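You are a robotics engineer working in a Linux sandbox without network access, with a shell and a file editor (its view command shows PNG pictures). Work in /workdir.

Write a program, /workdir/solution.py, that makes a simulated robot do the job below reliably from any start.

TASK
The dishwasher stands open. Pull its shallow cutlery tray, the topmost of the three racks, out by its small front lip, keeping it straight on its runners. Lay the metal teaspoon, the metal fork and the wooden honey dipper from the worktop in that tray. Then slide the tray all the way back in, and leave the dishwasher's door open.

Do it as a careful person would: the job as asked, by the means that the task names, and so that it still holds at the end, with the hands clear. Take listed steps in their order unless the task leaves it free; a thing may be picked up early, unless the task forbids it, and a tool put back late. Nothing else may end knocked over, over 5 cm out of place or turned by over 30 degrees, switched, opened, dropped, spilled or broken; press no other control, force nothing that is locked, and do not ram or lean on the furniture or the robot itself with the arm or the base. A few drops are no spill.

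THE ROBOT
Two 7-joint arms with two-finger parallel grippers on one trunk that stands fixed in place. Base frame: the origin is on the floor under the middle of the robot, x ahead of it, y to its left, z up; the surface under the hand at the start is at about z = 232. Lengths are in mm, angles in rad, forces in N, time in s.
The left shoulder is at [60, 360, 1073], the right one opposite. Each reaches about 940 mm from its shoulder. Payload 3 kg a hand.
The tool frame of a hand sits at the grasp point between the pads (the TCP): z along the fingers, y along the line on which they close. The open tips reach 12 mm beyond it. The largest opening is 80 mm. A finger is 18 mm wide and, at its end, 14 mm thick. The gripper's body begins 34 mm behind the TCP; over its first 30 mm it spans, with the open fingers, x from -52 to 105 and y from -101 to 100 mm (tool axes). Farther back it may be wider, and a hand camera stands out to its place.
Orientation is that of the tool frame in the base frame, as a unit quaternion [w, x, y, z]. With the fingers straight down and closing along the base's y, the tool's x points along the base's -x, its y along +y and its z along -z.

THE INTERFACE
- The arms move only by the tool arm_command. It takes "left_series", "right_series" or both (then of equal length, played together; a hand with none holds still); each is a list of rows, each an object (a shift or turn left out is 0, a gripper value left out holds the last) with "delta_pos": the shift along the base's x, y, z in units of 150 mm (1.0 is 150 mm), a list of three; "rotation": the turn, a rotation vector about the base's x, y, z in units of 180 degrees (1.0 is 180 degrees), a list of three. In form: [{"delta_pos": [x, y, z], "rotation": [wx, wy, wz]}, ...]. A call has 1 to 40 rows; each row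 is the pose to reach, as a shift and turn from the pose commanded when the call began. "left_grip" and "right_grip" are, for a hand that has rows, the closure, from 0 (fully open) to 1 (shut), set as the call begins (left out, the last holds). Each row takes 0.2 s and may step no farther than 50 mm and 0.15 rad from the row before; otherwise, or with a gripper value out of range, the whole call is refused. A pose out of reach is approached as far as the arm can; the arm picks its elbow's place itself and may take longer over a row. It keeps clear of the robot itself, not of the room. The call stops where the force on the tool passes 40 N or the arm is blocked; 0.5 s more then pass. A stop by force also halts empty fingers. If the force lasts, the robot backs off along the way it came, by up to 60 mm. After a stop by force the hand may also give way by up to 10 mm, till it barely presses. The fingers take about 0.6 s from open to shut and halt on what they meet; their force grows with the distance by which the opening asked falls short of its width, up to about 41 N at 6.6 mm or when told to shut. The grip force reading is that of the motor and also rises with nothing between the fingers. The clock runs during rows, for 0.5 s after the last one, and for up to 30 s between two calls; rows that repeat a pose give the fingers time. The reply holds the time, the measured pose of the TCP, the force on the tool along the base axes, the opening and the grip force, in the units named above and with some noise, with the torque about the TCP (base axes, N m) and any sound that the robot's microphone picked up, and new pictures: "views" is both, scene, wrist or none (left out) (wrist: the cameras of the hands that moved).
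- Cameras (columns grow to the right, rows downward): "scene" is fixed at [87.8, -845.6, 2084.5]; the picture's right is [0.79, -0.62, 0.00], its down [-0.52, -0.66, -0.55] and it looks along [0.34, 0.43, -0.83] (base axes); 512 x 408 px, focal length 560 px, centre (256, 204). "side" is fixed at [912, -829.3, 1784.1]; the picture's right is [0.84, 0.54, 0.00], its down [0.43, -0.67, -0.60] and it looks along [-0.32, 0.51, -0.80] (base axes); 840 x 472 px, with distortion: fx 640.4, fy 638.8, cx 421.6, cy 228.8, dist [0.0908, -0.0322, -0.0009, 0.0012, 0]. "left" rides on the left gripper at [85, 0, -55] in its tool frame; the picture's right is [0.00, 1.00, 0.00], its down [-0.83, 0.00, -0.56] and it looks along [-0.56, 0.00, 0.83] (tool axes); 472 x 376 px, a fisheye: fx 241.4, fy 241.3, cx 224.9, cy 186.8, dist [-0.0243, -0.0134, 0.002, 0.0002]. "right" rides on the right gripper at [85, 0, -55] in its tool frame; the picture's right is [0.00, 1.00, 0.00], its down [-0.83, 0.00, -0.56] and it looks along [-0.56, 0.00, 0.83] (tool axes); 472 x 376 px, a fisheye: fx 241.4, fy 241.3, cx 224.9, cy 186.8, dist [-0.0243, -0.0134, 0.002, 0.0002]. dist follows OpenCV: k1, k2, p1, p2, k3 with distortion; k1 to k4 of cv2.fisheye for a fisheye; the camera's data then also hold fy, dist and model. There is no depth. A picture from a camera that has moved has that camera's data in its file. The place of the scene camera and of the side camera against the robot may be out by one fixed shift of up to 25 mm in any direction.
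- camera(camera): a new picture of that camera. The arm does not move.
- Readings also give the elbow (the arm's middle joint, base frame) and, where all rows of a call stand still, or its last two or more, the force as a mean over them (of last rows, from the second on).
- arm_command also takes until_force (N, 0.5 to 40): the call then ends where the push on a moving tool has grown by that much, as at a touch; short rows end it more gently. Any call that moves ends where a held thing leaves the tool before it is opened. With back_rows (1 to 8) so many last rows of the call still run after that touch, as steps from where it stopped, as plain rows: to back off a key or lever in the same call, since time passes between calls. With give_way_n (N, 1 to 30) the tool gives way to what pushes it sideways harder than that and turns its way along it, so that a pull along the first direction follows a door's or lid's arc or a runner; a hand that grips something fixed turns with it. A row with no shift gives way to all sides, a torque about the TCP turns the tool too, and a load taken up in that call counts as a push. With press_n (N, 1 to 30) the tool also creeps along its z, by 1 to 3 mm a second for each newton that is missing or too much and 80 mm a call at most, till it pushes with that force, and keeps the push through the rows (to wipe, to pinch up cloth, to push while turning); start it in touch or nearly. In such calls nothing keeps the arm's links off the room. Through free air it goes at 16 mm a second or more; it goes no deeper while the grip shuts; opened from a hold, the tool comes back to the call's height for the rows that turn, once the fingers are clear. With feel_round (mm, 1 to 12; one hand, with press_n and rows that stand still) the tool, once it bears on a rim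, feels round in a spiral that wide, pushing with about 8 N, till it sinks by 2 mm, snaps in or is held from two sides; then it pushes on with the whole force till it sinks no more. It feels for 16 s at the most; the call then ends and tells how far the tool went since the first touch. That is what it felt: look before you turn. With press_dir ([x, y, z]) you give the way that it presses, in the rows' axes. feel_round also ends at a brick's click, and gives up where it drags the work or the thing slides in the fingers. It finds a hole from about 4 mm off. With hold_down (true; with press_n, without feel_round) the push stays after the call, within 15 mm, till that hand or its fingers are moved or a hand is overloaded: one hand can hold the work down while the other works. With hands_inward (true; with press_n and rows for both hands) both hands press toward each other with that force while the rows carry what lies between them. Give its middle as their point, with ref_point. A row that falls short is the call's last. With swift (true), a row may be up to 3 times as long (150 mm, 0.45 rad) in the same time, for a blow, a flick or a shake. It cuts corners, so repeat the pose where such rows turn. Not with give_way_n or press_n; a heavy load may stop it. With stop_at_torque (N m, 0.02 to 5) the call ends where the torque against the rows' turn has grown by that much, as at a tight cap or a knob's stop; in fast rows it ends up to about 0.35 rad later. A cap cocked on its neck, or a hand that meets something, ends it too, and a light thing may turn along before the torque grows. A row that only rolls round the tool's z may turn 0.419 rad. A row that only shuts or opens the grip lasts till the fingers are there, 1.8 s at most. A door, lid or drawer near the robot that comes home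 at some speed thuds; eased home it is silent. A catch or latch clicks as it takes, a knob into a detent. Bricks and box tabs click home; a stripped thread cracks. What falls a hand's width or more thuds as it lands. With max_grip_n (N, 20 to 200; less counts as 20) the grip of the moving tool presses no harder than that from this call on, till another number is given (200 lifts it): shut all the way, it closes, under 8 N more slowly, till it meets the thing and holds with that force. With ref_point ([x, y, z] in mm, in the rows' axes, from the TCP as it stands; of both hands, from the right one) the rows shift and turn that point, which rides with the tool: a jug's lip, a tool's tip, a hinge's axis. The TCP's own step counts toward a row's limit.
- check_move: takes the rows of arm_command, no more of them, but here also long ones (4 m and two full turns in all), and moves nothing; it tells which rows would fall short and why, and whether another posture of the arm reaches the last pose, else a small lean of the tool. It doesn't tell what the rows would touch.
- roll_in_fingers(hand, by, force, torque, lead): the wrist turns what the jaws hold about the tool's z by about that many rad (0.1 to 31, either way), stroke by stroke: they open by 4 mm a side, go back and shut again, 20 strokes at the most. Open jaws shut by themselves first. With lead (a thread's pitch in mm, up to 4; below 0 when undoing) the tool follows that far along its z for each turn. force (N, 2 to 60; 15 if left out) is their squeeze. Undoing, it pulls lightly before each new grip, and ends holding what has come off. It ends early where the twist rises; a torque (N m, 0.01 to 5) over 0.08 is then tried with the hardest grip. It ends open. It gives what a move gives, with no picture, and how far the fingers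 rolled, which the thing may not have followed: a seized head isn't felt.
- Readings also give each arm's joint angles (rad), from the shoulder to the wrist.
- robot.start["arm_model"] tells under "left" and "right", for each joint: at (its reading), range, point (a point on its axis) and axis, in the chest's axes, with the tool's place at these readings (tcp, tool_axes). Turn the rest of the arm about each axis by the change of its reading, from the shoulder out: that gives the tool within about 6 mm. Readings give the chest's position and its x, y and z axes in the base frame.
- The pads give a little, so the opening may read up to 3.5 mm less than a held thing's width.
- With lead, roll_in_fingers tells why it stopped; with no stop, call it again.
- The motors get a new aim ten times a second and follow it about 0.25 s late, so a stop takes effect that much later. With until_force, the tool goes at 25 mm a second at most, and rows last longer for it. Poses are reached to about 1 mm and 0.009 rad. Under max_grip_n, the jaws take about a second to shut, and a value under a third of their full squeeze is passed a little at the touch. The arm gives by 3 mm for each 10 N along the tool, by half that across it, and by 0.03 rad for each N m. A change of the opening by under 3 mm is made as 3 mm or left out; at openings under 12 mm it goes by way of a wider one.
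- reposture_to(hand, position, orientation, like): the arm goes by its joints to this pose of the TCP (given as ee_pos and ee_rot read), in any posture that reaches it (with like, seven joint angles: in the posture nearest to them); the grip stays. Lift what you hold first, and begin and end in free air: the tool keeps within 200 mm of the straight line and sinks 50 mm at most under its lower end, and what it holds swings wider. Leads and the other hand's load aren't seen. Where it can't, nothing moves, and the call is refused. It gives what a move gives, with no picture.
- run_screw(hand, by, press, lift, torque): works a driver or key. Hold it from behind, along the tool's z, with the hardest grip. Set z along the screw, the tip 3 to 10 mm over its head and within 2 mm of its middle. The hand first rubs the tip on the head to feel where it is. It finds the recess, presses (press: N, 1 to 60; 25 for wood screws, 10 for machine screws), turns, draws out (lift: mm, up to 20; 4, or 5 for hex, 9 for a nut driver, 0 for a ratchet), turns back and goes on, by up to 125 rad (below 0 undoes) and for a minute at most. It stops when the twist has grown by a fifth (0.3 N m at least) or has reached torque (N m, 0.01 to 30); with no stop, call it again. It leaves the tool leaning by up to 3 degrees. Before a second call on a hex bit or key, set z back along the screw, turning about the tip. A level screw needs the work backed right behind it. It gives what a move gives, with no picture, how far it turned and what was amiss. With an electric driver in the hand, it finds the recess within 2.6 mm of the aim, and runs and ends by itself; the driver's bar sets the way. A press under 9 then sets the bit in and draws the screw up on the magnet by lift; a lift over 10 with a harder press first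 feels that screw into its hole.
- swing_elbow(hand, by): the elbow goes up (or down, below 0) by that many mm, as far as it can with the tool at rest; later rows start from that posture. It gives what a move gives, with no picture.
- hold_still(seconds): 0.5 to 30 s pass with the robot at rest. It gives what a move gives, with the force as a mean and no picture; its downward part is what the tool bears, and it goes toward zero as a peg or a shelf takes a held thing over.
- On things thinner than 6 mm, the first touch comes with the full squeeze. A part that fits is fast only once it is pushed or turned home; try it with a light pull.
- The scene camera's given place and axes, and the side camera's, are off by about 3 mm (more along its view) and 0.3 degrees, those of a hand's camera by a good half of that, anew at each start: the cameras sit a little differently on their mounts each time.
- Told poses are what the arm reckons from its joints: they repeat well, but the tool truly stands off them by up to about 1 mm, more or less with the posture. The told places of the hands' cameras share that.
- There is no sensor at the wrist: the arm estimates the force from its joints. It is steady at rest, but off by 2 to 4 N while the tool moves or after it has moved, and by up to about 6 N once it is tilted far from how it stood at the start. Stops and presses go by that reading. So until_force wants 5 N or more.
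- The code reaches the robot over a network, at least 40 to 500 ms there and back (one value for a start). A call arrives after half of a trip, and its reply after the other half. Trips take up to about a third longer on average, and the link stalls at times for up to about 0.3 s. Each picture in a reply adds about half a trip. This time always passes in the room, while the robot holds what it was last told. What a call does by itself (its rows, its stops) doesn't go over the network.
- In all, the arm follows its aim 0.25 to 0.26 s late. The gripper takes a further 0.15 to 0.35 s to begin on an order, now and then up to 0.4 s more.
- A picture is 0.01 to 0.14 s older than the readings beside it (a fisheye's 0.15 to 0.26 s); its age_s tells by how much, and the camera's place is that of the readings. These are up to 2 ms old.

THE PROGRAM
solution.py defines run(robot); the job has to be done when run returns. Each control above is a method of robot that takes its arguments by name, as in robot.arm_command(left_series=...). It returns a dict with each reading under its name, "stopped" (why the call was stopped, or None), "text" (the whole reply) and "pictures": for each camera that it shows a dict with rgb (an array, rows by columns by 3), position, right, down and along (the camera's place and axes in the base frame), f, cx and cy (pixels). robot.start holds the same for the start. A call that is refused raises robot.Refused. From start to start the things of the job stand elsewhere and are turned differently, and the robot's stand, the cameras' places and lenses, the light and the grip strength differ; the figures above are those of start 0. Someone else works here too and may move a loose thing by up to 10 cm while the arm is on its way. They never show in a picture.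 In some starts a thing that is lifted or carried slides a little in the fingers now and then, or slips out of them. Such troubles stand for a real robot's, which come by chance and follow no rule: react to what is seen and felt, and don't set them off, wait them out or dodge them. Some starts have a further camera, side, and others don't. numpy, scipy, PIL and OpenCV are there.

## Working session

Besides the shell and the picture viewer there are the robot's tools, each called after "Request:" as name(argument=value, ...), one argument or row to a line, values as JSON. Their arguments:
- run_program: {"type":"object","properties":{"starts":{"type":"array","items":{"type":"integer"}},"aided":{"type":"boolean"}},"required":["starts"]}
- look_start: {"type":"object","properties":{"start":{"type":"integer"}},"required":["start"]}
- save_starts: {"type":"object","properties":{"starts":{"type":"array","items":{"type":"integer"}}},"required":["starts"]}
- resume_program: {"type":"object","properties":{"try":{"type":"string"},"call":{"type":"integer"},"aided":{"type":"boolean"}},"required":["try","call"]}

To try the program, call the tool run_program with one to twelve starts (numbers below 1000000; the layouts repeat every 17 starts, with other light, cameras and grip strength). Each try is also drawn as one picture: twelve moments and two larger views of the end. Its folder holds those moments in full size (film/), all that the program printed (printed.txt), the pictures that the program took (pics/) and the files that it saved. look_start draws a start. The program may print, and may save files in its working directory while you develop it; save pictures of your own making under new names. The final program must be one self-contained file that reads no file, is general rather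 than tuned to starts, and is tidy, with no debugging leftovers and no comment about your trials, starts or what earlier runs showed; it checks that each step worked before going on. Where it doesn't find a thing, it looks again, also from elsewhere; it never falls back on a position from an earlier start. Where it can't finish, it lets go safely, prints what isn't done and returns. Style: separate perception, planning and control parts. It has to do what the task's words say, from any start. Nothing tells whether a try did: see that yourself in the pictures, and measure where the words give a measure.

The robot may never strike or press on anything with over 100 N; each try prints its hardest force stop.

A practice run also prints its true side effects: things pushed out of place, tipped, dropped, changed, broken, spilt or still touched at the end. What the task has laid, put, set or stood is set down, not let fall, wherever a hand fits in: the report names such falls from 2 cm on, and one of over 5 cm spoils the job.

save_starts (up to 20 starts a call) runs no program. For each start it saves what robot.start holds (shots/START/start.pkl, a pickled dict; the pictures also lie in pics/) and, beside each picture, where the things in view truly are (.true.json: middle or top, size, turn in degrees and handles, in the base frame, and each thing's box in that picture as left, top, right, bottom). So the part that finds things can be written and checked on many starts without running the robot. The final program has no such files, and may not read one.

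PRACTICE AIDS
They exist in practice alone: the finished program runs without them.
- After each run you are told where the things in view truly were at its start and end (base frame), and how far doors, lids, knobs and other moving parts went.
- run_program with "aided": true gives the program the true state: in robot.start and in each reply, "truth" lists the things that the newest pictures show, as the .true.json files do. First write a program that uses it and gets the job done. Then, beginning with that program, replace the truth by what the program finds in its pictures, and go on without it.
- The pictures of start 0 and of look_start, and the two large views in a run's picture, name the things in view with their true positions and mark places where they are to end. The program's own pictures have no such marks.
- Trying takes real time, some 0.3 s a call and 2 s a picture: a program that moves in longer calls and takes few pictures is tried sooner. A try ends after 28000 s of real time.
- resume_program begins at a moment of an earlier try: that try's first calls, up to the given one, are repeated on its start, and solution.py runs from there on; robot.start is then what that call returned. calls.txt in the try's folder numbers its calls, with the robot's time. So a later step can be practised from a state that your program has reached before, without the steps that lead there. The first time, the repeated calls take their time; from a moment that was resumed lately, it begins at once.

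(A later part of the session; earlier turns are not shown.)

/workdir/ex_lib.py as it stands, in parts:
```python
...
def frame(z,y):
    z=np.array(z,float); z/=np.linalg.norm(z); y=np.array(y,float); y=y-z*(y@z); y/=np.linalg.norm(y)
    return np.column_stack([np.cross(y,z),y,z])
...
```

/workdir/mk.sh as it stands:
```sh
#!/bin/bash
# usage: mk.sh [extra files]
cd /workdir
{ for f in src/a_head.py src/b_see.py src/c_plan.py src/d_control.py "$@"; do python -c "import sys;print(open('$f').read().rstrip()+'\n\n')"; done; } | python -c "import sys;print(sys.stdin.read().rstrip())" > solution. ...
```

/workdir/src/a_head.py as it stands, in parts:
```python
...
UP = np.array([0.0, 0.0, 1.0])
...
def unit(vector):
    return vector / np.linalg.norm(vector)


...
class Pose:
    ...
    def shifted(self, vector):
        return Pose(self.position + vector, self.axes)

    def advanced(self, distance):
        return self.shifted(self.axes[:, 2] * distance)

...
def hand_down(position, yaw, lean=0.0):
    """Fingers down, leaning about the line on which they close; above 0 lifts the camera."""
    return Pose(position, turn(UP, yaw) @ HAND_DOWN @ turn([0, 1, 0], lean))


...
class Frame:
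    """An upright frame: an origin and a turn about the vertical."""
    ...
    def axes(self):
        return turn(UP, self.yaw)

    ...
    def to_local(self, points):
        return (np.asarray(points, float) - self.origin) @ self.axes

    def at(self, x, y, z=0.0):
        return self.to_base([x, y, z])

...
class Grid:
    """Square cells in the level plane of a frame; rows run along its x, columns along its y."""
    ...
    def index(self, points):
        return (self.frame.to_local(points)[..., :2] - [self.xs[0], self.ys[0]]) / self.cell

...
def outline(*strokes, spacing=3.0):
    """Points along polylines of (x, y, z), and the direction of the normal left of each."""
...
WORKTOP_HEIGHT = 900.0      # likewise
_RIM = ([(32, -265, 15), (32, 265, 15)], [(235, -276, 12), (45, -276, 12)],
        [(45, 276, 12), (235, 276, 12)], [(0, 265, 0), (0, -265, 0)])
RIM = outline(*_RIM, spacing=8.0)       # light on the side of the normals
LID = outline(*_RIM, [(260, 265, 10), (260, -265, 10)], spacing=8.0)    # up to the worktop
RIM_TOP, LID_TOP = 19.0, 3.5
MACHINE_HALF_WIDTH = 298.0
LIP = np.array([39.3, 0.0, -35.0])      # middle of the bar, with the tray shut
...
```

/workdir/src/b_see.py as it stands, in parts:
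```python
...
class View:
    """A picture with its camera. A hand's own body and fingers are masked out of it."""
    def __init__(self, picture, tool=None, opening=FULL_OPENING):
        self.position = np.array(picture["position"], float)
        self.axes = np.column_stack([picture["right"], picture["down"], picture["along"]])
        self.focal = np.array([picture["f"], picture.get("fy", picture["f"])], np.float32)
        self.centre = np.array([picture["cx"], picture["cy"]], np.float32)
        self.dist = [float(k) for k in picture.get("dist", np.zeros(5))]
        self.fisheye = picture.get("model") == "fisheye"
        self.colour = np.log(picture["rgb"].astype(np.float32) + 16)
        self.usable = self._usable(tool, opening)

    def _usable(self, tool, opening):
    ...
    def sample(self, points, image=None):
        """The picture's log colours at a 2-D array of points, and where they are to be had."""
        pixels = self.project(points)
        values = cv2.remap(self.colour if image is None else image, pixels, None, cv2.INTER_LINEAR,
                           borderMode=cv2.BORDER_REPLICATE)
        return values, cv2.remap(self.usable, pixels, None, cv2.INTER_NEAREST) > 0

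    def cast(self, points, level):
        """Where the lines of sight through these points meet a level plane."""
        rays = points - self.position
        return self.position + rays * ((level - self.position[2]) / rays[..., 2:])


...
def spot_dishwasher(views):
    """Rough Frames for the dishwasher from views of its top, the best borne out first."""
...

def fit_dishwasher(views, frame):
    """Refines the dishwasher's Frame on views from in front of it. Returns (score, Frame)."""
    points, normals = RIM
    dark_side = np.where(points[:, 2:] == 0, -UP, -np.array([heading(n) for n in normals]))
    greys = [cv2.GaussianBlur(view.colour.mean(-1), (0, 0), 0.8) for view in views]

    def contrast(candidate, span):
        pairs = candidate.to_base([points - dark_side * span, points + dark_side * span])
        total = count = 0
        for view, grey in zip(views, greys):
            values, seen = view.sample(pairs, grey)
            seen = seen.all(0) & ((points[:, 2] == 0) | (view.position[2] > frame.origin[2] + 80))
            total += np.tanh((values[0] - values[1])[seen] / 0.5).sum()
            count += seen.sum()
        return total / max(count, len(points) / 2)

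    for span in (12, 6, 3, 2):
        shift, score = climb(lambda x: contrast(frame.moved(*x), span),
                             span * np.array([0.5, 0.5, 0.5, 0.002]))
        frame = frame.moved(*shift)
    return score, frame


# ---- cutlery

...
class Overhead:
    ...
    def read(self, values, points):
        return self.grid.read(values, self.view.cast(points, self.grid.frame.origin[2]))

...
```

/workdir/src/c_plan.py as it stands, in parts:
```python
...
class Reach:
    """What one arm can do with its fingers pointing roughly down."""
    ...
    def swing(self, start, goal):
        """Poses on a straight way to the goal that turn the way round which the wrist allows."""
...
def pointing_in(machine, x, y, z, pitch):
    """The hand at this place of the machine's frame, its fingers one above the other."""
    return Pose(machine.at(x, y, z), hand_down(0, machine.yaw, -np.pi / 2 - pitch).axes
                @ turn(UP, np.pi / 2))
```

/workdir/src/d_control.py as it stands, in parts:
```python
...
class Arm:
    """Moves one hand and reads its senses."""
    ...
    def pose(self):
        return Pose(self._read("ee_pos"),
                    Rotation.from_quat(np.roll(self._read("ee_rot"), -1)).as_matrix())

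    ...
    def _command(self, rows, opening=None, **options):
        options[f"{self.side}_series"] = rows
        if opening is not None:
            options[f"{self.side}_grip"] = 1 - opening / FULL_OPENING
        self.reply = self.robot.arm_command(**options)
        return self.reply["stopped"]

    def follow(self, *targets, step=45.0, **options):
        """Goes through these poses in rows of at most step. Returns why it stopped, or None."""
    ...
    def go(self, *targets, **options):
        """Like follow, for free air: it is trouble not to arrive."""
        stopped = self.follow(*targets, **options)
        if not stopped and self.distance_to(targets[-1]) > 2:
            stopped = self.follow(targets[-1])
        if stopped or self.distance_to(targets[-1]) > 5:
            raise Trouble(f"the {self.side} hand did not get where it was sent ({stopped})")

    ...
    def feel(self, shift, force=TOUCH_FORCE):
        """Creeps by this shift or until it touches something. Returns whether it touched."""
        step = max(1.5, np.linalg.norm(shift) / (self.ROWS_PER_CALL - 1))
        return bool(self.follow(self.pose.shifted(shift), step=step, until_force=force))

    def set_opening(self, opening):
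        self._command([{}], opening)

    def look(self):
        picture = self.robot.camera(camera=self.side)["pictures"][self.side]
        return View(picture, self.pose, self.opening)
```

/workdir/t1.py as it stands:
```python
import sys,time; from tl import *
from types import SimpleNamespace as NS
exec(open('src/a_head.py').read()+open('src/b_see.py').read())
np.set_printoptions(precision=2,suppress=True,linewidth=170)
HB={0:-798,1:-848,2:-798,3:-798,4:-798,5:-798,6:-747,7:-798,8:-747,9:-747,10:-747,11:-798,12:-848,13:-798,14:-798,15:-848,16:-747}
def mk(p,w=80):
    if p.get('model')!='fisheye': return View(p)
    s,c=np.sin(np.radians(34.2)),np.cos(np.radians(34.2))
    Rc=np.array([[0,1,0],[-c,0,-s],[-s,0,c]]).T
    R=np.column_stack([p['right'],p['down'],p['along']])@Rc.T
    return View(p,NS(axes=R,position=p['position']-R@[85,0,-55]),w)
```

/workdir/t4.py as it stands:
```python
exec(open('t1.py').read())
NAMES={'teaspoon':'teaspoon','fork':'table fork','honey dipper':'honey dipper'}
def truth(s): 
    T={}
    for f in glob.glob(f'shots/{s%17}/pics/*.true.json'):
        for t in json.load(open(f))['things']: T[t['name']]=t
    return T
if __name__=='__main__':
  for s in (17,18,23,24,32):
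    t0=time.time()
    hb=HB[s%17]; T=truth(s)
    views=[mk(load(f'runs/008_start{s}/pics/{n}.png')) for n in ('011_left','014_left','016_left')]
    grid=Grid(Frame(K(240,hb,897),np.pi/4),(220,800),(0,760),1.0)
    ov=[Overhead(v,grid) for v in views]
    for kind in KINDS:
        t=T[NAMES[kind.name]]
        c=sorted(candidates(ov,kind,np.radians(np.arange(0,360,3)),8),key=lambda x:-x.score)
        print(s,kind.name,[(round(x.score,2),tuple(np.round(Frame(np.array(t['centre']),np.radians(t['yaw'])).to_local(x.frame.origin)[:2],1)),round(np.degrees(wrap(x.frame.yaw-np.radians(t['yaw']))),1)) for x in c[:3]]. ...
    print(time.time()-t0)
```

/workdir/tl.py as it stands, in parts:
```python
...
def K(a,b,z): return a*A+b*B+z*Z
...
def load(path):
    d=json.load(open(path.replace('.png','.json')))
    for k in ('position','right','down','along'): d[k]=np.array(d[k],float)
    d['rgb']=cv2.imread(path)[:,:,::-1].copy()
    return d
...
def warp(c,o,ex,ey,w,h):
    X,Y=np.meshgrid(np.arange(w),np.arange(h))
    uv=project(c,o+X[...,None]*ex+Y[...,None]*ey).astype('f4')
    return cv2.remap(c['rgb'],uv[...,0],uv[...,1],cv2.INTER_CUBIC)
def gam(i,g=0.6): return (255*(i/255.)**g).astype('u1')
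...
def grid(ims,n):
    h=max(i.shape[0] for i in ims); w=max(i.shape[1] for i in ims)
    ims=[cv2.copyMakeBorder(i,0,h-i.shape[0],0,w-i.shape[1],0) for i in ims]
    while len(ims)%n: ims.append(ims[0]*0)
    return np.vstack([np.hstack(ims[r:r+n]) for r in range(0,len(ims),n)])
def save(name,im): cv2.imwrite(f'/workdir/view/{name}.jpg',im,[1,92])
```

```bash
cd /workdir; python - <<'EOF'
s=open('src/b_see.py').read()
i=s.index('def fit_dishwasher'); j=s.index('# ---- cutlery')
s=s[:i]+'''def trace_opening(view, machine, span):
    """Lines of sight to the opening's upper edge, where the light rim ends over the dark seal."""
    offsets = np.arange(-span, span, 0.25)
    left = machine.axes[:, 1]
    upward = unit(np.cross(machine.origin - view.position, left))
    grey = view.colour.mean(-1)
    rays = []
    for y in range(-240, 241, 30):
        patch = (machine.at(0, y) + np.arange(-12, 13, 2)[:, None, None] * left
                 + offsets[:, None] * upward)
        values, seen = view.sample(patch, grey)
        ratio, slope = (ndimage.gaussian_filter1d(profile.mean(0), 4, order=1)
                        for profile in (values, np.exp(values)))
        best = np.argmax(slope * (np.abs(offsets - offsets[np.argmax(ratio)]) < 3))
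        if seen.all() and ratio.max() > 0.015:
            rays.append(unit(machine.at(0, y) + offsets[best] * upward - view.position))
    return rays


def fit_dishwasher(views, machine):
    """The Frame refined on views from above and below the opening's edge, or None."""
    for span in (20, 7):
        traces = [trace_opening(view, machine, span) for view in views]
        if min(map(len, traces)) < 5:
            return None
        eyes = np.repeat([view.position for view in views], list(map(len, traces)), 0)

        def misses(x):
            moved = machine.moved(x[0], 0, x[1], x[2] / 300)
            normals = np.cross(np.concatenate(traces), moved.axes[:, 1])
            return ((moved.origin - eyes) * normals).sum(1) / np.linalg.norm(normals, axis=1)
        fit = optimize.least_squares(misses, np.zeros(3), loss="soft_l1", f_scale=0.5)
        machine = machine.moved(fit.x[0], 0, fit.x[1], fit.x[2] / 300)
    return machine if np.median(np.abs(fit.fun)) < 1.5 else None


'''+s[j:]
open('src/b_see.py','w').write(s)
EOF
cat > t6.py <<'EOF'
exec(open('t4.py').read().split("if __name__")[0])
RUNS={int(d.split('start')[1]):d for d in sorted(glob.glob('runs/01[01]_start*'))}
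def pics(s,h): return [load(f) for f in sorted(glob.glob(f'{RUNS[s]}/pics/*_{h}.png'))[1:]]
if __name__=='__main__':
  rng=np.random.default_rng(0)
  for s in RUNS:
    hi,lo=[mk(p) for p in pics(s,'right')[:2]]
    m0=spot_dishwasher([hi])[0]
    ref=K(240,HB[s%17],790)
    out=[]
    for k in range(4):
        m=fit_dishwasher([hi,lo],m0.moved(*(rng.normal(size=4)*[5,5,5,.01]*(k>0))))
        out.append(None if m is None else np.r_[toK(m.origin-ref),np.degrees(m.yaw)-45].round(1).tolist())
    print(s,toK(m0.origin-ref),'%.1f'%(np.degrees(m0.yaw)-45),out,[len(trace_opening(v,m or m0,7)) for v in (hi,lo)])
EOF
python t6.py
```

```text
34 [3.95 2.5  0.  ] -1.5 [[0.8, 2.6, 6.6, -1.0], [0.8, 4.4, 6.6, -0.9], [0.8, -3.7, 6.6, -1.0], [0.8, 1.4, 6.6, -1.0]] [17, 12]
35 [7.49 6.54 0.  ] -1.5 [[3.9, 6.6, 4.0, -0.7], [4.0, 13.5, 4.2, -0.7], [3.9, 7.2, 4.0, -0.7], [3.9, 7.7, 4.0, -0.7]] [17, 12]
36 [3.95 2.5  0.  ] -1.5 [[2.4, 2.6, 1.6, -0.9], [2.3, 1.9, 1.6, -0.9], [2.5, 10.2, 1.7, -1.0], [2.3, 0.9, 1.6, -0.9]] [17, 12]
37 [0.42 6.04 0.  ] -1.5 [[0.4, 6.0, 1.4, -0.6], [0.3, 9.3, 1.5, -0.6], [0.4, 9.5, 1.4, -0.6], [0.4, 0.2, 1.4, -0.6]] [17, 12]
38 [  3.95 -11.64   0.  ] -1.5 [[2.6, -11.6, 3.1, -0.4], [2.8, -22.7, 3.2, -0.5], [4.7, -14.7, 3.8, -1.2], [2.3, -6.9, 3.0, -0.2]] [17, 12]
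39 [3.95 9.58 0.  ] -1.5 [[1.9, 9.6, 3.7, -0.8], [1.9, 12.9, 3.7, -0.8], [2.0, 18.1, 3.8, -0.8], [1.9, 6.0, 3.8, -0.8]] [17, 12]
40 [  0.42 -16.68   0.  ] -1.5 [[1.1, -16.7, 1.5, -1.0], [-0.7, -11.6, 0.9, -0.4], [0.8, -23.1, 1.4, -0.9], [-0.8, -14.7, 0.9, -0.4]] [17, 12]
41 [3.95 9.58 0.  ] -1.5 [[2.5, 9.6, 4.7, -1.1], [2.6, 13.1, 4.7, -1.1], [2.6, 13.9, 4.8, -1.1], [2.4, 5.8, 4.5, -1.1]] [17, 12]
42 [3.95 1.   0.  ] -1.5 [[2.5, 1.1, 2.2, -0.5], [3.1, 7.6, 2.4, -0.7], [3.1, 6.7, 2.3, -0.7], [3.1, 3.1, 2.3, -0.7]] [17, 12]
```

```bash
cd /workdir; cat > t7.py <<'EOF'
exec(open('t6.py').read().split("if __name__")[0])
import tl
ims=[]
for s in (34,37,38,41):
    hb=HB[s%17]; m=Frame(K(240,hb,790),np.pi/4)
    for p in pics(s,'right')[:2]:
        v=mk(p); left=B; up=unit(np.cross(m.origin-v.position,left))
        im=gam(warp(p,m.origin+left*320+up*35,-left/2.2,-up/2.2,1408,154))[:,:,::-1].copy()
        for x in range(0,1408,20): im[77,x:x+4]=(0,255,0)
        for r in trace_opening(v,m,8):
            n=np.cross(left,up); q=v.position+r*((m.origin-v.position)@n)/(r@n)-m.origin
            cv2.circle(im,(int((320-q@left)*2.2),int((35-q@up)*2.2)),2,(0,0,255),-1)
        cv2.putText(im,f'{s} age {p.get("age_s")}',(0,12),0,.5,(0,255,255)); ims.append(im)
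save('a',tl.grid(ims,1))
EOF
python t7.py
```

```text
Traceback (most recent call last):
  File "/workdir/t7.py", line 1, in <module>
    exec(open('t6.py').read().split("if __name__")[0])
    ~~~~^^^^^^^^^^^^^^^^^^^^^^^^^^^^^^^^^^^^^^^^^^^^^^
  File "<string>", line 1
    exec(open('t4.py').read().split("
                                    ^
SyntaxError: unterminated string literal (detected at line 1)
```

View /workdir/view/a.jpg

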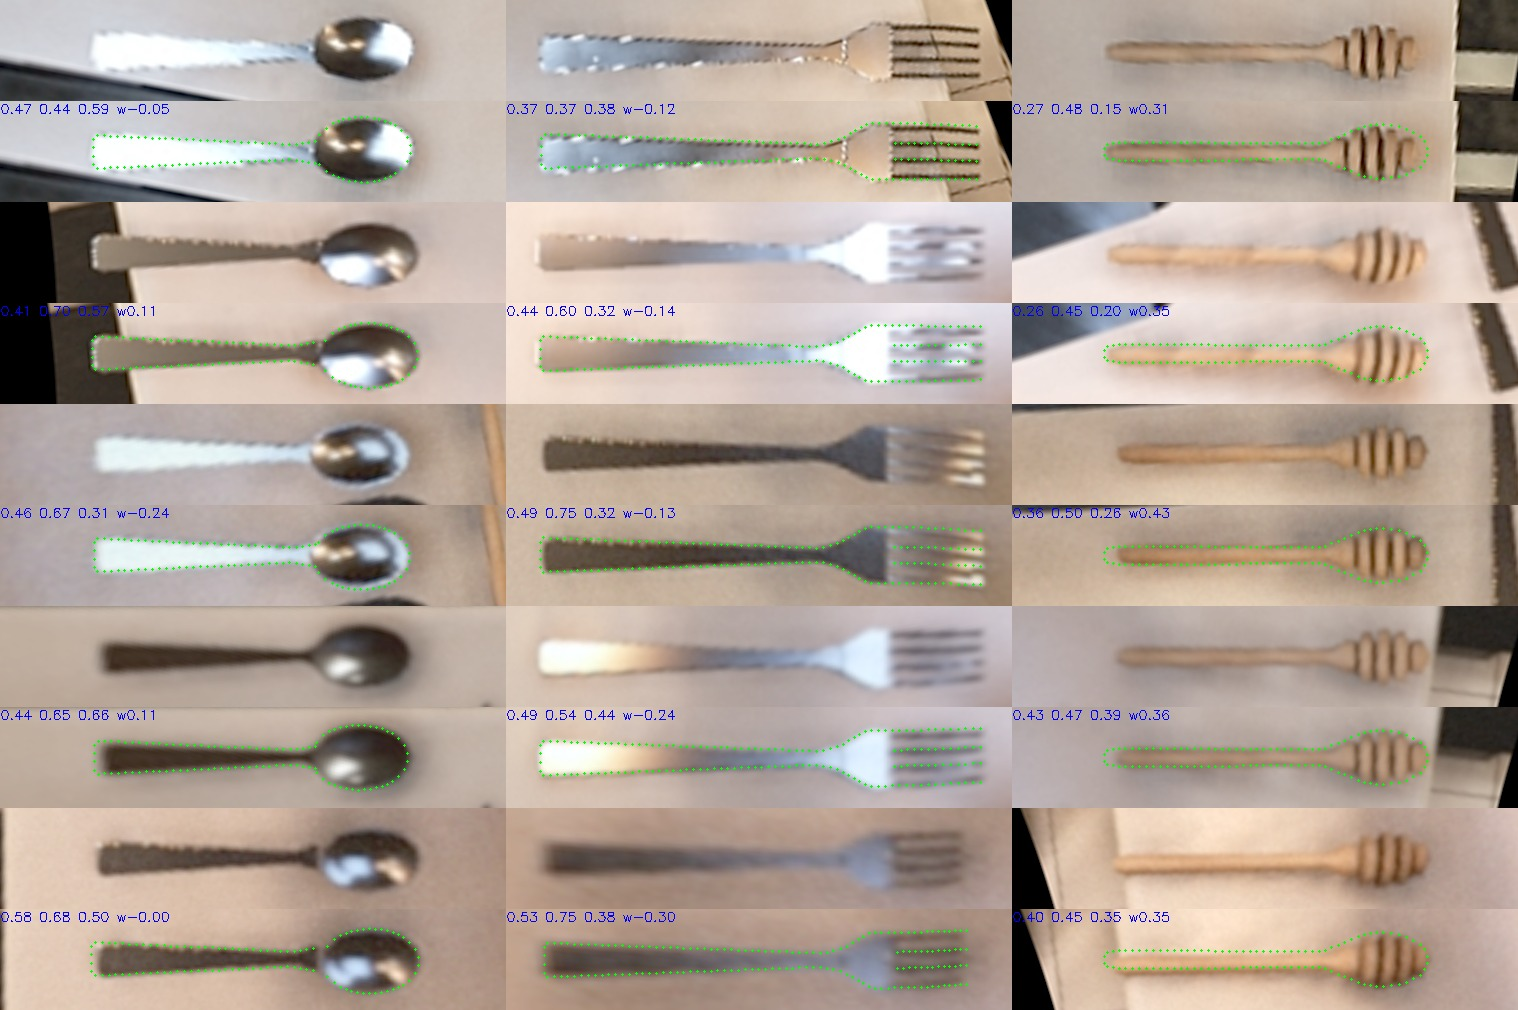

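```bash
cd /workdir; cat > tb.py <<'EOF'
import sys,time; from tl import *
import tl
from types import SimpleNamespace as NS
exec(''.join(open(f'src/{n}.py').read() for n in ('a_head','b_see','c_plan')))
exec(open('t1.py').read().split('b_see.py\').read())')[1])
NAMES={'teaspoon':'teaspoon','fork':'table fork','honey dipper':'honey dipper'}
def truth(s): 
    T={}
    for f in glob.glob(f'shots/{s%17}/pics/*.true.json'):
        for t in json.load(open(f))['things']: T[t['name']]=t
    return T
RUNS={int(d.split('start')[1]):d for d in sorted(glob.glob('runs/01[01]_start*'))}
def pics(s,h): return [load(f) for f in sorted(glob.glob(f'{RUNS[s]}/pics/*_{h}.png'))[1:]]
EOF
sed -i '1s/.*/from tb import */' t7.py; python - <<'EOF'
s=open('/workdir/t6.py').read().split("if __name__=='__main__':")[1]
open('/workdir/t6.py','w').write("from tb import *\nif 1:"+s)
EOF
python t7.py
```

```text
(no output)
```

View /workdir/view/a.jpg

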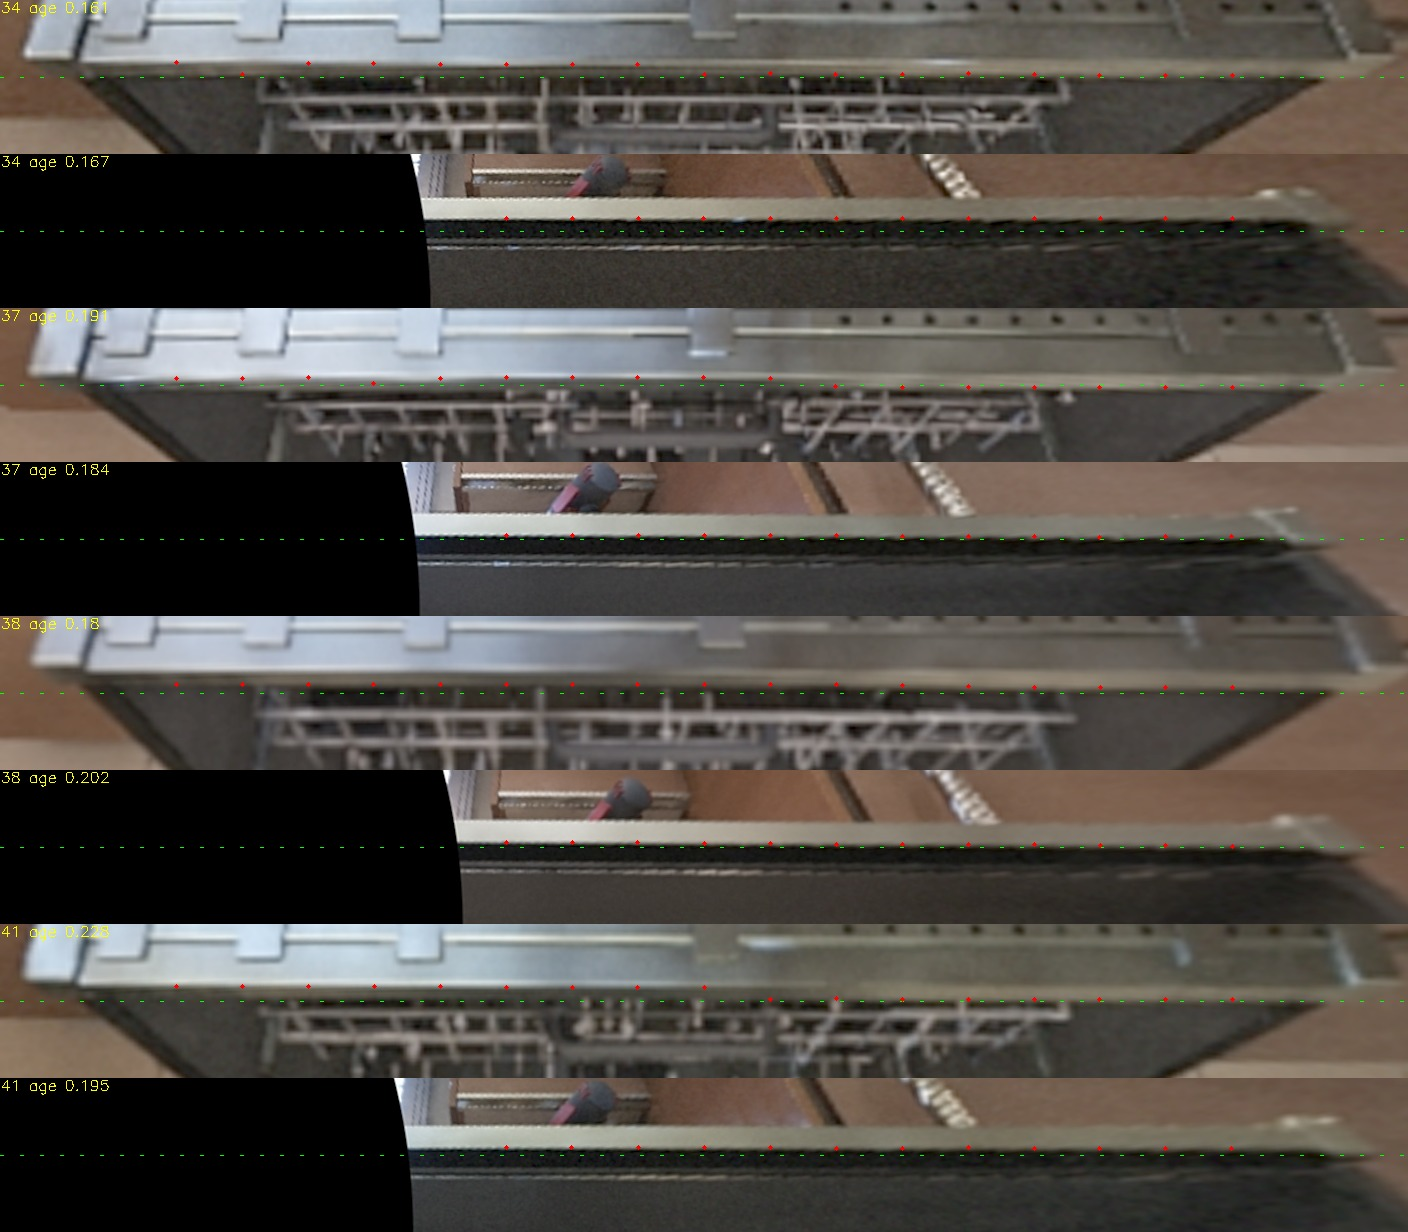

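```bash
cd /workdir; python - <<'EOF'
s=open('src/b_see.py').read()
i=s.index('def trace_opening'); j=s.index('# ---- cutlery')
s=s[:i]+'''def cross_section(view, start, end, across, span):
    """Offsets across a line, and how the brightness rises there, averaged along the line."""
    offsets = np.arange(-span, span + 0.1, 0.25)
    points = np.linspace(start, end, 120)[:, None] + offsets[:, None] * across
    values, seen = view.sample(points, view.colour.mean(-1))
    values = values[seen.all(1)]
    if len(values) < 20:
        return offsets, np.zeros(len(offsets))
    return offsets, ndimage.gaussian_filter1d(values.mean(0), 4, order=1) * 4


def align_dishwasher(view, machine):
    """Refines the Frame's turn and its place on the floor on a view from above the front."""
    def front(frame, x, span):
        return cross_section(view, frame.at(x, -250), frame.at(x, 250), frame.axes[:, 0], span)

    turned = [machine.moved(yaw=yaw) for yaw in np.radians(np.arange(-3, 3, 0.1))]
    machine = max(turned, key=lambda frame: np.sum(front(frame, 20, 35)[1] ** 2))
    offsets, rise = front(machine, 0, 15)
    machine = machine.moved(x=offsets[np.argmax(rise)])
    (offsets, left), (_, right) = (
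        cross_section(view, machine.at(45, y, 12), machine.at(235, y, 12), machine.axes[:, 1], 25)
        for y in (RAIL, -RAIL))
    return machine.moved(y=offsets[np.argmax(ndimage.gaussian_filter1d(left - right, 8))])


def level_dishwasher(view, machine):
    """Refines the Frame's height on a level view of the light rim over the dark seal, or None."""
    offsets, rise = cross_section(view, machine.at(0, -120), machine.at(0, 120), UP, 25)
    return machine.moved(z=offsets[np.argmax(rise)]) if rise.max() > 0.08 else None


'''+s[j:]
open('src/b_see.py','w').write(s)
s=open('src/a_head.py').read()
s=s.replace('''_RIM = ([(32, -265, 15), (32, 265, 15)], [(235, -276, 12), (45, -276, 12)],
        [(45, 276, 12), (235, 276, 12)], [(0, 265, 0), (0, -265, 0)])
RIM = outline(*_RIM, spacing=8.0)       # light on the side of the normals
LID = outline(*_RIM, [(260, 265, 10), (260, -265, 10)], spacing=8.0)    # up to the worktop
''','''RAIL = 276.0                # from the middle to the rim at either side
LID = outline([(32, -265, 15), (32, 265, 15)], [(0, 265, 0), (0, -265, 0)],
              [(235, -RAIL, 12), (45, -RAIL, 12)], [(45, RAIL, 12), (235, RAIL, 12)],
              [(260, 265, 10), (260, -265, 10)], spacing=8.0)    # light on the side of the normals
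''')
open('src/a_head.py','w').write(s)
s=open('src/d_control.py').read()
s=s.replace('''        picture = self.robot.camera(camera=self.side)["pictures"][self.side]
        return View(picture, self.pose, self.opening)''','''        """A View from the hand, after a pause in which it comes to rest."""
        self._command([{}], views="wrist")
        return View(self.reply["pictures"][self.side], self.pose, self.opening)''')
open('src/d_control.py','w').write(s)
EOF
cat > t6.py <<'EOF'
from tb import *
rng=np.random.default_rng(0)
for s in RUNS:
    hi,lo=[mk(p) for p in pics(s,'right')[:2]]
    m0=spot_dishwasher([hi])[0]
    ref=K(240,HB[s%17],790)
    out=[]
    for k in range(3):
        m=align_dishwasher(hi,m0.moved(*(rng.normal(size=4)*[3,3,0,.01]*(k>0))))
        m=level_dishwasher(lo,m)
        out.append(None if m is None else np.r_[toK(m.origin-ref),np.degrees(m.yaw)-45].round(1).tolist())
    print(s,out,cross_section(lo,m.at(0,-120),m.at(0,120),UP,25)[1].max())
EOF
python t6.py
```

```text
34 [[0.7, 5.8, 7.0, -0.1], [0.6, 5.9, 7.0, -0.2], [0.8, 5.8, 7.0, -0.2]] 0.57613486
35 [[7.0, 3.5, 6.8, -0.2], [7.1, 3.6, 6.8, -0.2], [6.9, 3.7, 6.8, -0.2]] 0.5231138
36 [[-7.8, 2.8, -4.8, -0.3], [-7.9, 3.0, -4.8, -0.3], [-8.0, 2.9, -4.8, -0.3]] 0.6092896
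37 [[-2.1, 2.0, 0.2, -0.0], [-2.0, 1.9, 0.2, 0.0], [-2.1, 2.1, 0.2, 0.0]] 0.5734516
38 [[3.6, 3.4, 4.2, -0.4], [3.6, 3.3, 4.2, -0.4], [3.6, 3.2, 4.5, -0.4]] 0.47045144
39 [[0.2, 3.8, 2.8, 0.1], [0.2, 3.8, 2.8, 0.1], [0.2, 3.7, 2.8, 0.1]] 0.5487908
40 [[-1.8, -0.4, 0.8, -0.1], [-1.7, -0.3, 0.8, -0.2], [-1.8, -0.3, 0.8, -0.1]] 0.4762316
41 [[6.4, 5.8, 8.0, -0.4], [6.5, 5.7, 8.2, -0.4], [6.3, 5.9, 8.0, -0.4]] 0.48426858
42 [[1.5, -2.5, 1.8, -0.0], [1.5, -2.3, 2.0, -0.0], [1.5, -2.7, 1.8, 0.1]] 0.53263825
```

```bash
cd /workdir; python - <<'EOF'
s=open('src/b_see.py').read()
i=s.index('def level_dishwasher'); j=s.index('# ---- cutlery')
s=s[:i]+'''def sight_opening(view, machine, way):
    """Shifts the Frame one way, onto the edge of the light rim over the dark seal, or None."""
    offsets, rise = cross_section(view, machine.at(0, -100), machine.at(0, 140), way, 25)
    if rise.max() < 0.08:
        return None
    return Frame(machine.origin + way * offsets[np.argmax(rise)], machine.yaw)


'''+s[j:]
open('src/b_see.py','w').write(s)
EOF
cat > ex9.py <<'EOF'
A=np.array([1,1,0.])/2**.5; B=np.array([-1,1,0.])/2**.5
def toK(p): return np.array([p@A,p@B,p@UP]).round(1)
def run(robot):
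    right,left=Arm(robot,'right'),Arm(robot,'left')
    rr=Reach(robot.start,'right',right.pose)
    def show(tag): print(tag,toK(right.pose.position),toK(right.pose.axes[:,2]*100),toK(right.force),right.opening,right.reply['stopped'])
    views=[View(p, *( (right.pose,) if n=='right' else (left.pose,) if n=='left' else ())) for n,p in robot.start['pictures'].items()]
    m=spot_dishwasher(views)[0]
    right.go(*rr.swing(right.pose,hand_down(m.at(-90,40,280),m.yaw)))
    v=right.look(); m=align_dishwasher(v,spot_dishwasher([v])[0])
    ph=np.radians(20)
    right.go(pointing_in(m,-200,0,130,-0.8),pointing_in(m,-110,0,0,0))
    m=sight_opening(right.look(),m,UP)
    right.go(pointing_in(m,*LIP,ph).advanced(-85),opening=20)
    m=sight_opening(right.look(),m,-m.axes[:,0])
    print('machine',toK(m.origin),np.degrees(m.yaw))
    g=pointing_in(m,*LIP,ph); g=g.shifted(-1.5*g.axes[:,1])
    right.go(g.advanced(-24).shifted(-3*UP)); show('pre')
    right.feel(UP*25); show('ceiling'); print('rise',right.pose.position[2]-g.advanced(-24).position[2])
    right.go(g.advanced(-24))
    right.feel(g.axes[:,2]*32); show('in'); print('depth',(right.pose.position-g.position)@g.axes[:,2])
    right.go(right.pose.advanced(-3.5))
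    right.set_opening(0); show('shut')
    shut=right.pose; out=-m.axes[:,0]
    for d in (20,200,395):
        right.follow(right.pose.shifted(out*(d-(right.pose.position-shut.position)@out)),step=20,give_way_n=5); show('pull')
    right.feel(out*40,12); show('end')
    op=right.pose
    right.set_opening(40); right.go(op.advanced(-50)); right.go(op); right.set_opening(0); show('regrasp')
    for d in (200,15):
        right.follow(right.pose.shifted(out*(d-(right.pose.position-shut.position)@out)),step=20,give_way_n=5); show('push')
    right.feel(-out*25,12); show('home')
    right.set_opening(19); show('open')
    right.go(right.pose.advanced(-80)); show('clear')
EOF
./mk.sh ex9.py
```

```text
(no output)
```

Request:
run_program(
  starts=[34,41,36],
  aided=true,
)

```text
start 34: the program ran to its end; ended at 53 s after 25 calls; force stops 0; side effects: none; picture: runs/012_start34/film.png
truly, at the start (base frame, mm): teaspoon middle [664.0, 274.0, 901.0], turned -125.0 degrees; table fork middle [690.0, 109.0, 901.0], turned -150.0 degrees; honey dipper middle [757.0, 57.0, 909.0], turned -134.0 degrees; torx screw middle [789.0, -19.0, 901.0], turned 34.0 degrees; panel clip middle [878.0, 96.0, 903.0], turned 5.0 degrees; torx screw middle [889.0, 38.0, 901.0], turned 106.0 degrees; stubby orange screwdriver middle [946.0, -10.0, 908.0], turned -37.0 degrees; dishwasher filter middle [955.0, 295.0, 956.0], turned -33.0 degrees; driver bit middle [931.0, -42.0, 900.0], turned -17.0 degrees
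truly, at the end (base frame, mm): dishwasher cutlery rack middle [934.0, -195.0, 734.0], slid to 0.0 (shut 0.0, open 420.0); teaspoon middle [664.0, 274.0, 901.0], turned -125.0 degrees; table fork middle [690.0, 109.0, 901.0], turned -150.0 degrees; honey dipper middle [757.0, 57.0, 909.0], turned -134.0 degrees; torx screw middle [789.0, -19.0, 901.0], turned 34.0 degrees; dishwasher upper rack middle [930.0, -194.0, 565.0], slid to 0.0 (shut 0.0, open 420.0); panel clip middle [878.0, 96.0, 903.0], turned 5.0 degrees; upper spray arm middle [932.0, -196.0, 526.0], turned to 0.0 degrees (shut 0.0, open 360.0); torx screw middle [889.0, 38.0, 901.0], turned 106.0 degrees; stubby orange screwdriver middle [946.0, -10.0, 908.0], turned -37.0 degrees; dishwasher filter middle [955.0, 295.0, 956.0], turned -33.0 degrees; driver bit middle [931.0, -42.0, 900.0], turned -17.0 degrees; drill battery middle [1016.0, -174.0, 922.0], turned 68.0 degrees
truly, parts that move: drill direction switch slides from -5 (shut) to 5 (open) mm: 5 at the start, 5 to 5 on the way, 5 at the end; dishwasher cutlery rack slides from 0 (shut) to 420 (open) mm: 0 at the start, 0 to 420 on the way, 0 at the end; dishwasher upper rack slides from 0 (shut) to 420 (open) mm: 0 at the start, 0 to 0 on the way, 0 at the end; upper spray arm turns from 0 (shut) to 360 (open) degrees: 0 at the start, 0 to 0 on the way, 0 at the end; drill battery catch turns from 0 (shut) to 10 (open) degrees: -0 at the start, -0 to -0 on the way, -0 at the end
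machine [ 238.9 -793.2  795.8] 44.79999950295049
pre [ 256.  -793.2  747.1] [94.   0.1 34.1] [-3.3  4.1 -1.9] 20.2 None
ceiling [ 256.4 -792.2  756.6] [94.   0.1 34.1] [-1.2  4.7 -5. ] 19.8 stopped in row 10 (right hand): the force on the tool changed by as much as was asked; the commanded pose now lies on the row's line, as far along as the tool got
rise 5.468022370994959
in [ 273.9 -794.2  756.7] [94.  -0.4 34.1] [-1.1  3.2 -1.9] 20.0 stopped in row 14 (right hand): the force on the tool changed by as much as was asked; the commanded pose now lies on the row's line, as far along as the tool got
depth -5.469462885244272
shut [ 269.4 -793.4  753.4] [94.1 -0.6 33.9] [-1.6  4.5 -3.6] 11.7 None
pull [ 249.8 -793.5  753.4] [94.2 -0.6 33.7] [ 1.1  2.8 -8.5] 11.7 None
pull [  69.9 -793.   753. ] [93.5 -0.6 35.3] [-1.3  5.2 -2. ] 11.7 None
pull [-126.1 -792.9  752.5] [93.5 -0.4 35.5] [ 1.4 -1.3 -0.7] 11.7 None
end [-149.4 -793.   752.3] [93.5 -0.7 35.5] [-0.1  1.  -0.2] 11.7 stopped in row 16 (right hand): the force on the tool changed by as much as was asked; the commanded pose now lies on the row's line, as far along as the tool got
regrasp [-149.2 -793.4  752.6] [93.5 -0.5 35.5] [-2.8  3.6  1.4] 11.7 None
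push [  68.8 -793.4  753.1] [93.4 -1.2 35.7] [-5.7  6.4  3.8] 11.7 None
push [ 255.1 -793.7  753.5] [93.3 -0.8 36. ] [-3.7  1.3 -0.2] 11.7 None
home [ 270.6 -793.9  753.6] [93.3 -0.8 36. ] [-2.8  2.3 -0.5] 11.7 stopped in row 15 (right hand): the force on the tool changed by as much as was asked; the commanded pose now lies on the row's line, as far along as the tool got
open [ 270.8 -793.4  753.5] [93.3 -0.8 36. ] [-2.2  3.7 -0.4] 18.7 None
clear [ 196.3 -792.4  724.4] [93.4 -0.9 35.8] [-2.3  3.7 -0.5] 18.7 None

start 41: the program ran to its end; ended at 57 s after 25 calls; force stops 0; side effects: none; picture: runs/012_start41/film.png
truly, at the start (base frame, mm): teaspoon middle [834.0, -110.0, 901.0], turned 135.0 degrees; table fork middle [700.0, 177.0, 901.0], turned 45.0 degrees; honey dipper middle [608.0, 186.0, 909.0], turned -128.0 degrees; torx screw middle [789.0, -19.0, 901.0], turned 34.0 degrees; panel clip middle [878.0, 97.0, 903.0], turned 5.0 degrees; torx screw middle [889.0, 38.0, 901.0], turned 106.0 degrees
truly, at the end (base frame, mm): dishwasher cutlery rack middle [934.0, -194.0, 734.0], slid to 0.0 (shut 0.0, open 420.0); teaspoon middle [834.0, -110.0, 901.0], turned 135.0 degrees; table fork middle [700.0, 177.0, 901.0], turned 45.0 degrees; honey dipper middle [608.0, 186.0, 909.0], turned -128.0 degrees; dishwasher upper rack middle [930.0, -194.0, 565.0], slid to 0.0 (shut 0.0, open 420.0); upper spray arm middle [932.0, -196.0, 526.0], turned to 0.0 degrees (shut 0.0, open 360.0); torx screw middle [789.0, -19.0, 901.0], turned 34.0 degrees; panel clip middle [878.0, 97.0, 903.0], turned 5.0 degrees; torx screw middle [889.0, 38.0, 901.0], turned 106.0 degrees; drill battery middle [1016.0, -173.0, 922.0], turned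 68.0 degrees
truly, parts that move: drill direction switch slides from -5 (shut) to 5 (open) mm: 5 at the start, 5 to 5 on the way, 5 at the end; dishwasher upper rack slides from 0 (shut) to 420 (open) mm: 0 at the start, 0 to 0 on the way, 0 at the end; dishwasher cutlery rack slides from 0 (shut) to 420 (open) mm: 0 at the start, 0 to 420 on the way, 0 at the end; upper spray arm turns from 0 (shut) to 360 (open) degrees: 0 at the start, 0 to 0 on the way, 0 at the end
machine [ 237.5 -791.2  792.5] 44.69999950295049
pre [ 255.3 -791.7  744.4] [94.  -0.6 34. ] [ 2.7 -3.7 -0.3] 20.0 None
ceiling [ 255.  -791.8  754.7] [93.8 -0.5 34.7] [ 2.5 -3.9 -3.4] 19.6 stopped in row 9 (right hand): the force on the tool changed by as much as was asked; the commanded pose now lies on the row's line, as far along as the tool got
rise 6.818022370994981
in [ 275.2 -791.3  754.7] [94.1 -0.6 33.9] [ 5.2 -1.  -1.8] 19.8 stopped in row 15 (right hand): the force on the tool changed by as much as was asked; the commanded pose now lies on the row's line, as far along as the tool got
depth -2.4475357907667514
shut [ 270.6 -791.3  752. ] [94.2 -0.6 33.6] [ 1.7 -3.5 -8. ] 11.9 None
pull [ 251.9 -791.3  751.4] [92.6 -0.7 37.8] [ 7.  -3.  -5.1] 11.9 None
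pull [  70.1 -791.3  751.3] [92.4 -0.9 38.1] [ 5.7 -6.9 -2.6] 11.9 None
pull [-124.2 -791.3  751.4] [92.5 -0.5 38.1] [ 8.3 -9.8 -5.5] 11.9 None
end [-148.7 -791.   751.6] [92.5 -0.7 37.9] [ 8.3 -6.1 -1.4] 11.9 stopped in row 16 (right hand): the force on the tool changed by as much as was asked; the commanded pose now lies on the row's line, as far along as the tool got
regrasp [-148.6 -790.8  751.3] [92.6 -0.6 37.6] [ 0.9 -2.6 -0.9] 11.9 None
push [  70.4 -790.5  751.5] [92.7 -1.  37.6] [-0.7  1.6 -0.3] 11.9 None
push [ 255.7 -790.5  751.1] [92.6 -0.5 37.7] [-0.8  0.1  0.4] 11.9 None
home [ 271.5 -790.6  751.2] [92.7 -0.4 37.6] [ 1.5  0.8 -1.2] 11.9 stopped in row 15 (right hand): the force on the tool changed by as much as was asked; the commanded pose now lies on the row's line, as far along as the tool got
open [ 271.3 -791.5  751.2] [92.7 -0.4 37.6] [ 2.8 -1.8 -2.1] 18.7 None
clear [ 198.1 -791.2  721.6] [92.7 -0.4 37.6] [ 2.7 -3.1 -0.9] 18.7 None

start 36: the program ran to its end; ended at 50 s after 25 calls; force stops 0; side effects: none; picture: runs/012_start36/film.png
truly, at the start (base frame, mm): dishwasher cutlery rack middle [934.0, -195.0, 734.0], slid to 0.0 (shut 0.0, open 420.0); teaspoon middle [735.0, 55.0, 901.0], turned 27.0 degrees; table fork middle [605.0, 125.0, 901.0], turned 138.0 degrees; honey dipper middle [770.0, 261.0, 909.0], turned -50.0 degrees; torx screw middle [789.0, -19.0, 901.0], turned 34.0 degrees; panel clip middle [878.0, 96.0, 903.0], turned 5.0 degrees; torx screw middle [889.0, 38.0, 901.0], turned 106.0 degrees; torx screw middle [892.0, 10.0, 901.0], turned 153.0 degrees
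truly, at the end (base frame, mm): dishwasher cutlery rack middle [934.0, -195.0, 734.0], slid to 0.0 (shut 0.0, open 420.0); teaspoon middle [735.0, 55.0, 901.0], turned 27.0 degrees; table fork middle [605.0, 125.0, 901.0], turned 138.0 degrees; honey dipper middle [770.0, 261.0, 909.0], turned -50.0 degrees; dishwasher upper rack middle [930.0, -194.0, 565.0], slid to 0.0 (shut 0.0, open 420.0); torx screw middle [789.0, -19.0, 901.0], turned 34.0 degrees; upper spray arm middle [932.0, -196.0, 526.0], turned to 0.0 degrees (shut 0.0, open 360.0); panel clip middle [878.0, 96.0, 903.0], turned 5.0 degrees; torx screw middle [889.0, 38.0, 901.0], turned 106.0 degrees; torx screw middle [893.0, -62.0, 901.0], turned -113.0 degrees; drill battery middle [1016.0, -174.0, 922.0], turned 68.0 degrees; torx screw middle [892.0, 10.0, 901.0], turned 153.0 degrees
truly, parts that move: dishwasher cutlery rack slides from 0 (shut) to 420 (open) mm: 0 at the start, 0 to 420 on the way, 0 at the end; drill direction switch slides from -5 (shut) to 5 (open) mm: 5 at the start, 5 to 5 on the way, 5 at the end; dishwasher upper rack slides from 0 (shut) to 420 (open) mm: 0 at the start, 0 to 0 on the way, 0 at the end; upper spray arm turns from 0 (shut) to 360 (open) degrees: 0 at the start, 0 to 0 on the way, 0 at the end
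machine [ 239.  -793.2  791. ] 44.69999950295049
pre [ 256.2 -793.6  743.4] [94.  -0.2 34.1] [ 2.1  3.3 -1.3] 20.0 None
ceiling [ 256.4 -793.2  753.9] [94.  -0.2 34.1] [ 0.5  2.6 -4.6] 19.8 stopped in row 10 (right hand): the force on the tool changed by as much as was asked; the commanded pose now lies on the row's line, as far along as the tool got
rise 7.518022370994913
in [ 278.8 -794.   753.9] [94.  -0.3 34. ] [ 0.5  1.9 -3.2] 19.8 stopped in row 18 (right hand): the force on the tool changed by as much as was asked; the commanded pose now lies on the row's line, as far along as the tool got
depth -0.19942726326438626
shut [ 275.1 -793.4  752.7] [93.9 -1.  34.3] [ 4.   1.6 -3.9] 11.7 None
pull [ 255.8 -793.4  752.7] [93.9 -1.  34.4] [ 5.4 -0.4 -6.5] 11.7 None
pull [  75.2 -793.3  752.8] [94.  -1.  34.2] [ 5.4 -0.1 -3. ] 11.7 None
pull [-119.5 -793.4  752.7] [93.5 -0.1 35.4] [ 6.1  0.6 -2.2] 11.7 None
end [-144.2 -793.2  752.8] [93.5  0.1 35.5] [ 4.5 -0.3 -2.3] 11.7 stopped in row 16 (right hand): the force on the tool changed by as much as was asked; the commanded pose now lies on the row's line, as far along as the tool got
regrasp [-144.  -793.4  752.9] [93.5  0.5 35.5] [ 2.   2.5 -1.9] 11.7 None
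push [  74.3 -793.2  752.7] [93.5 -0.1 35.5] [-1.1  8.2  0.8] 11.7 None
push [ 260.4 -793.2  752.6] [93.5  0.6 35.5] [1.3 7.  0. ] 11.7 None
home [ 275.9 -793.1  752.5] [93.5  0.6 35.5] [-2.7  5.1 -2.6] 11.7 stopped in row 13 (right hand): the force on the tool changed by as much as was asked; the commanded pose now lies on the row's line, as far along as the tool got
open [ 275.9 -793.1  752.5] [93.5  0.6 35.5] [-0.1  1.8 -3.1] 18.7 None
clear [ 200.7 -795.2  724.3] [93.5  0.2 35.6] [ 2.1 -0.5 -2.4] 18.7 None
```

```bash
cd /workdir; python - <<'EOF'
s=open('src/b_see.py').read()
j=s.index('# ---- cutlery')
s=s[:j]+'''# ---- the worktop

def texture(view, points):
    """Fine detail of equal strength everywhere, and where the view has it."""
    grey, seen = view.sample(points, view.grey)
    detail = grey - cv2.GaussianBlur(grey, (0, 0), 3)
    return detail / np.sqrt(cv2.GaussianBlur(detail ** 2, (0, 0), 3) + 0.015 ** 2), seen


def stereo_points(view, others, grid, heights):
    """Points in the base frame on which the view and all the others agree, by a plane sweep."""
    points = grid.points()
    pattern, seen = texture(view, points)
    scores = []
    for height in heights:
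        lifted = view.cast(points, height)
        matches = [cv2.GaussianBlur(pattern * detail * shown, (0, 0), 3)
                   for detail, shown in (texture(other, lifted) for other in others)]
        scores.append(np.min(matches, 0))
    scores = np.array(scores)
    best = scores.argmax(0)
    rival = np.where(np.abs(heights[:, None, None] - heights[best]) > 12, scores, 0).max(0)
    sure = seen & (scores.max(0) > np.maximum(0.4, rival + 0.2))
    steady = ndimage.maximum_filter(best, 5) - ndimage.minimum_filter(best, 5) <= 2
    patches, _ = ndimage.label(sure & steady)
    sure = (patches > 0) & (np.bincount(patches.ravel())[patches] >= 25)
    return view.cast(points[sure], heights[best[sure], None])


'''+s[j:]
s=s.replace('''        self.usable = self._usable(tool, opening)''','''        self.grey = self.colour.mean(-1)
        self.usable = self._usable(tool, opening)''').replace("view.sample(points, view.colour.mean(-1))","view.sample(points, view.grey)")
open('src/b_see.py','w').write(s)
EOF
cat > t8.py <<'EOF'
from tb import *
ims=[]
for s in map(int,sys.argv[1:]):
    t0=time.time()
    hb=HB[s%17]; m=Frame(K(240,hb,790),np.pi/4)
    L=[mk(p) for p in pics(s,'left')]; R=[mk(p) for p in pics(s,'right')[2:]]
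    trip=[(L[i],[L[i-1],L[i+1]]) for i in range(1,len(L)-1)]+[(R[2],R[:2])]
    P=[]
    for v,o in trip:
        x,y,_=m.to_local(v.position)
        g=Grid(Frame(m.at(0,0,110),m.yaw),(max(x-50,200),x+650),(y-400,y+400),2.0)
        P.append(stereo_points(v,o,g,np.arange(870,1080,3.)))
    print(s,[len(p) for p in P],[np.median(p[np.abs(p[:,2]-900)<15,2]) for p in P],time.time()-t0)
    P=np.concatenate(P); q=m.to_local(P); im=np.zeros((400,500,3),'u1')
    o=np.argsort(P[:,2]); q=q[o]; z=P[o,2]
    col=cv2.applyColorMap(np.clip((z-870)*255/170,0,255).astype('u1')[:,None],cv2.COLORMAP_JET)[:,0]
    r=(399-(q[:,0]-150)/2).astype(int); c=((800-q[:,1])/2).astype(int); ok=(r>=0)&(r<400)&(c>=0)&(c<500)
    im[r[ok],c[ok]]=col[ok]
    cv2.putText(im,str(s),(0,12),0,.5,(255,255,255)); ims.append(im)
save('a',tl.grid(ims,3))
EOF
python t8.py 34 35 36 38 40 41
```

```text
34 [9617, 10583, 10284, 5108] [np.float64(900.0), np.float64(897.0), np.float64(900.0), np.float64(903.0)] 3.967529773712158
35 [9855, 10227, 6519] [np.float64(897.0), np.float64(900.0), np.float64(900.0)] 2.9801952838897705
36 [8893, 11319, 11837, 4394] [np.float64(897.0), np.float64(897.0), np.float64(897.0), np.float64(903.0)] 4.260211229324341
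38 [9931, 9121, 8625, 2910] [np.float64(897.0), np.float64(900.0), np.float64(900.0), np.float64(897.0)] 4.172718286514282
40 [9573, 10490, 7547, 3270] [np.float64(900.0), np.float64(900.0), np.float64(900.0), np.float64(897.0)] 4.144530296325684
41 [9507, 10425, 10624, 4957] [np.float64(900.0), np.float64(900.0), np.float64(903.0), np.float64(903.0)] 4.29561185836792
```

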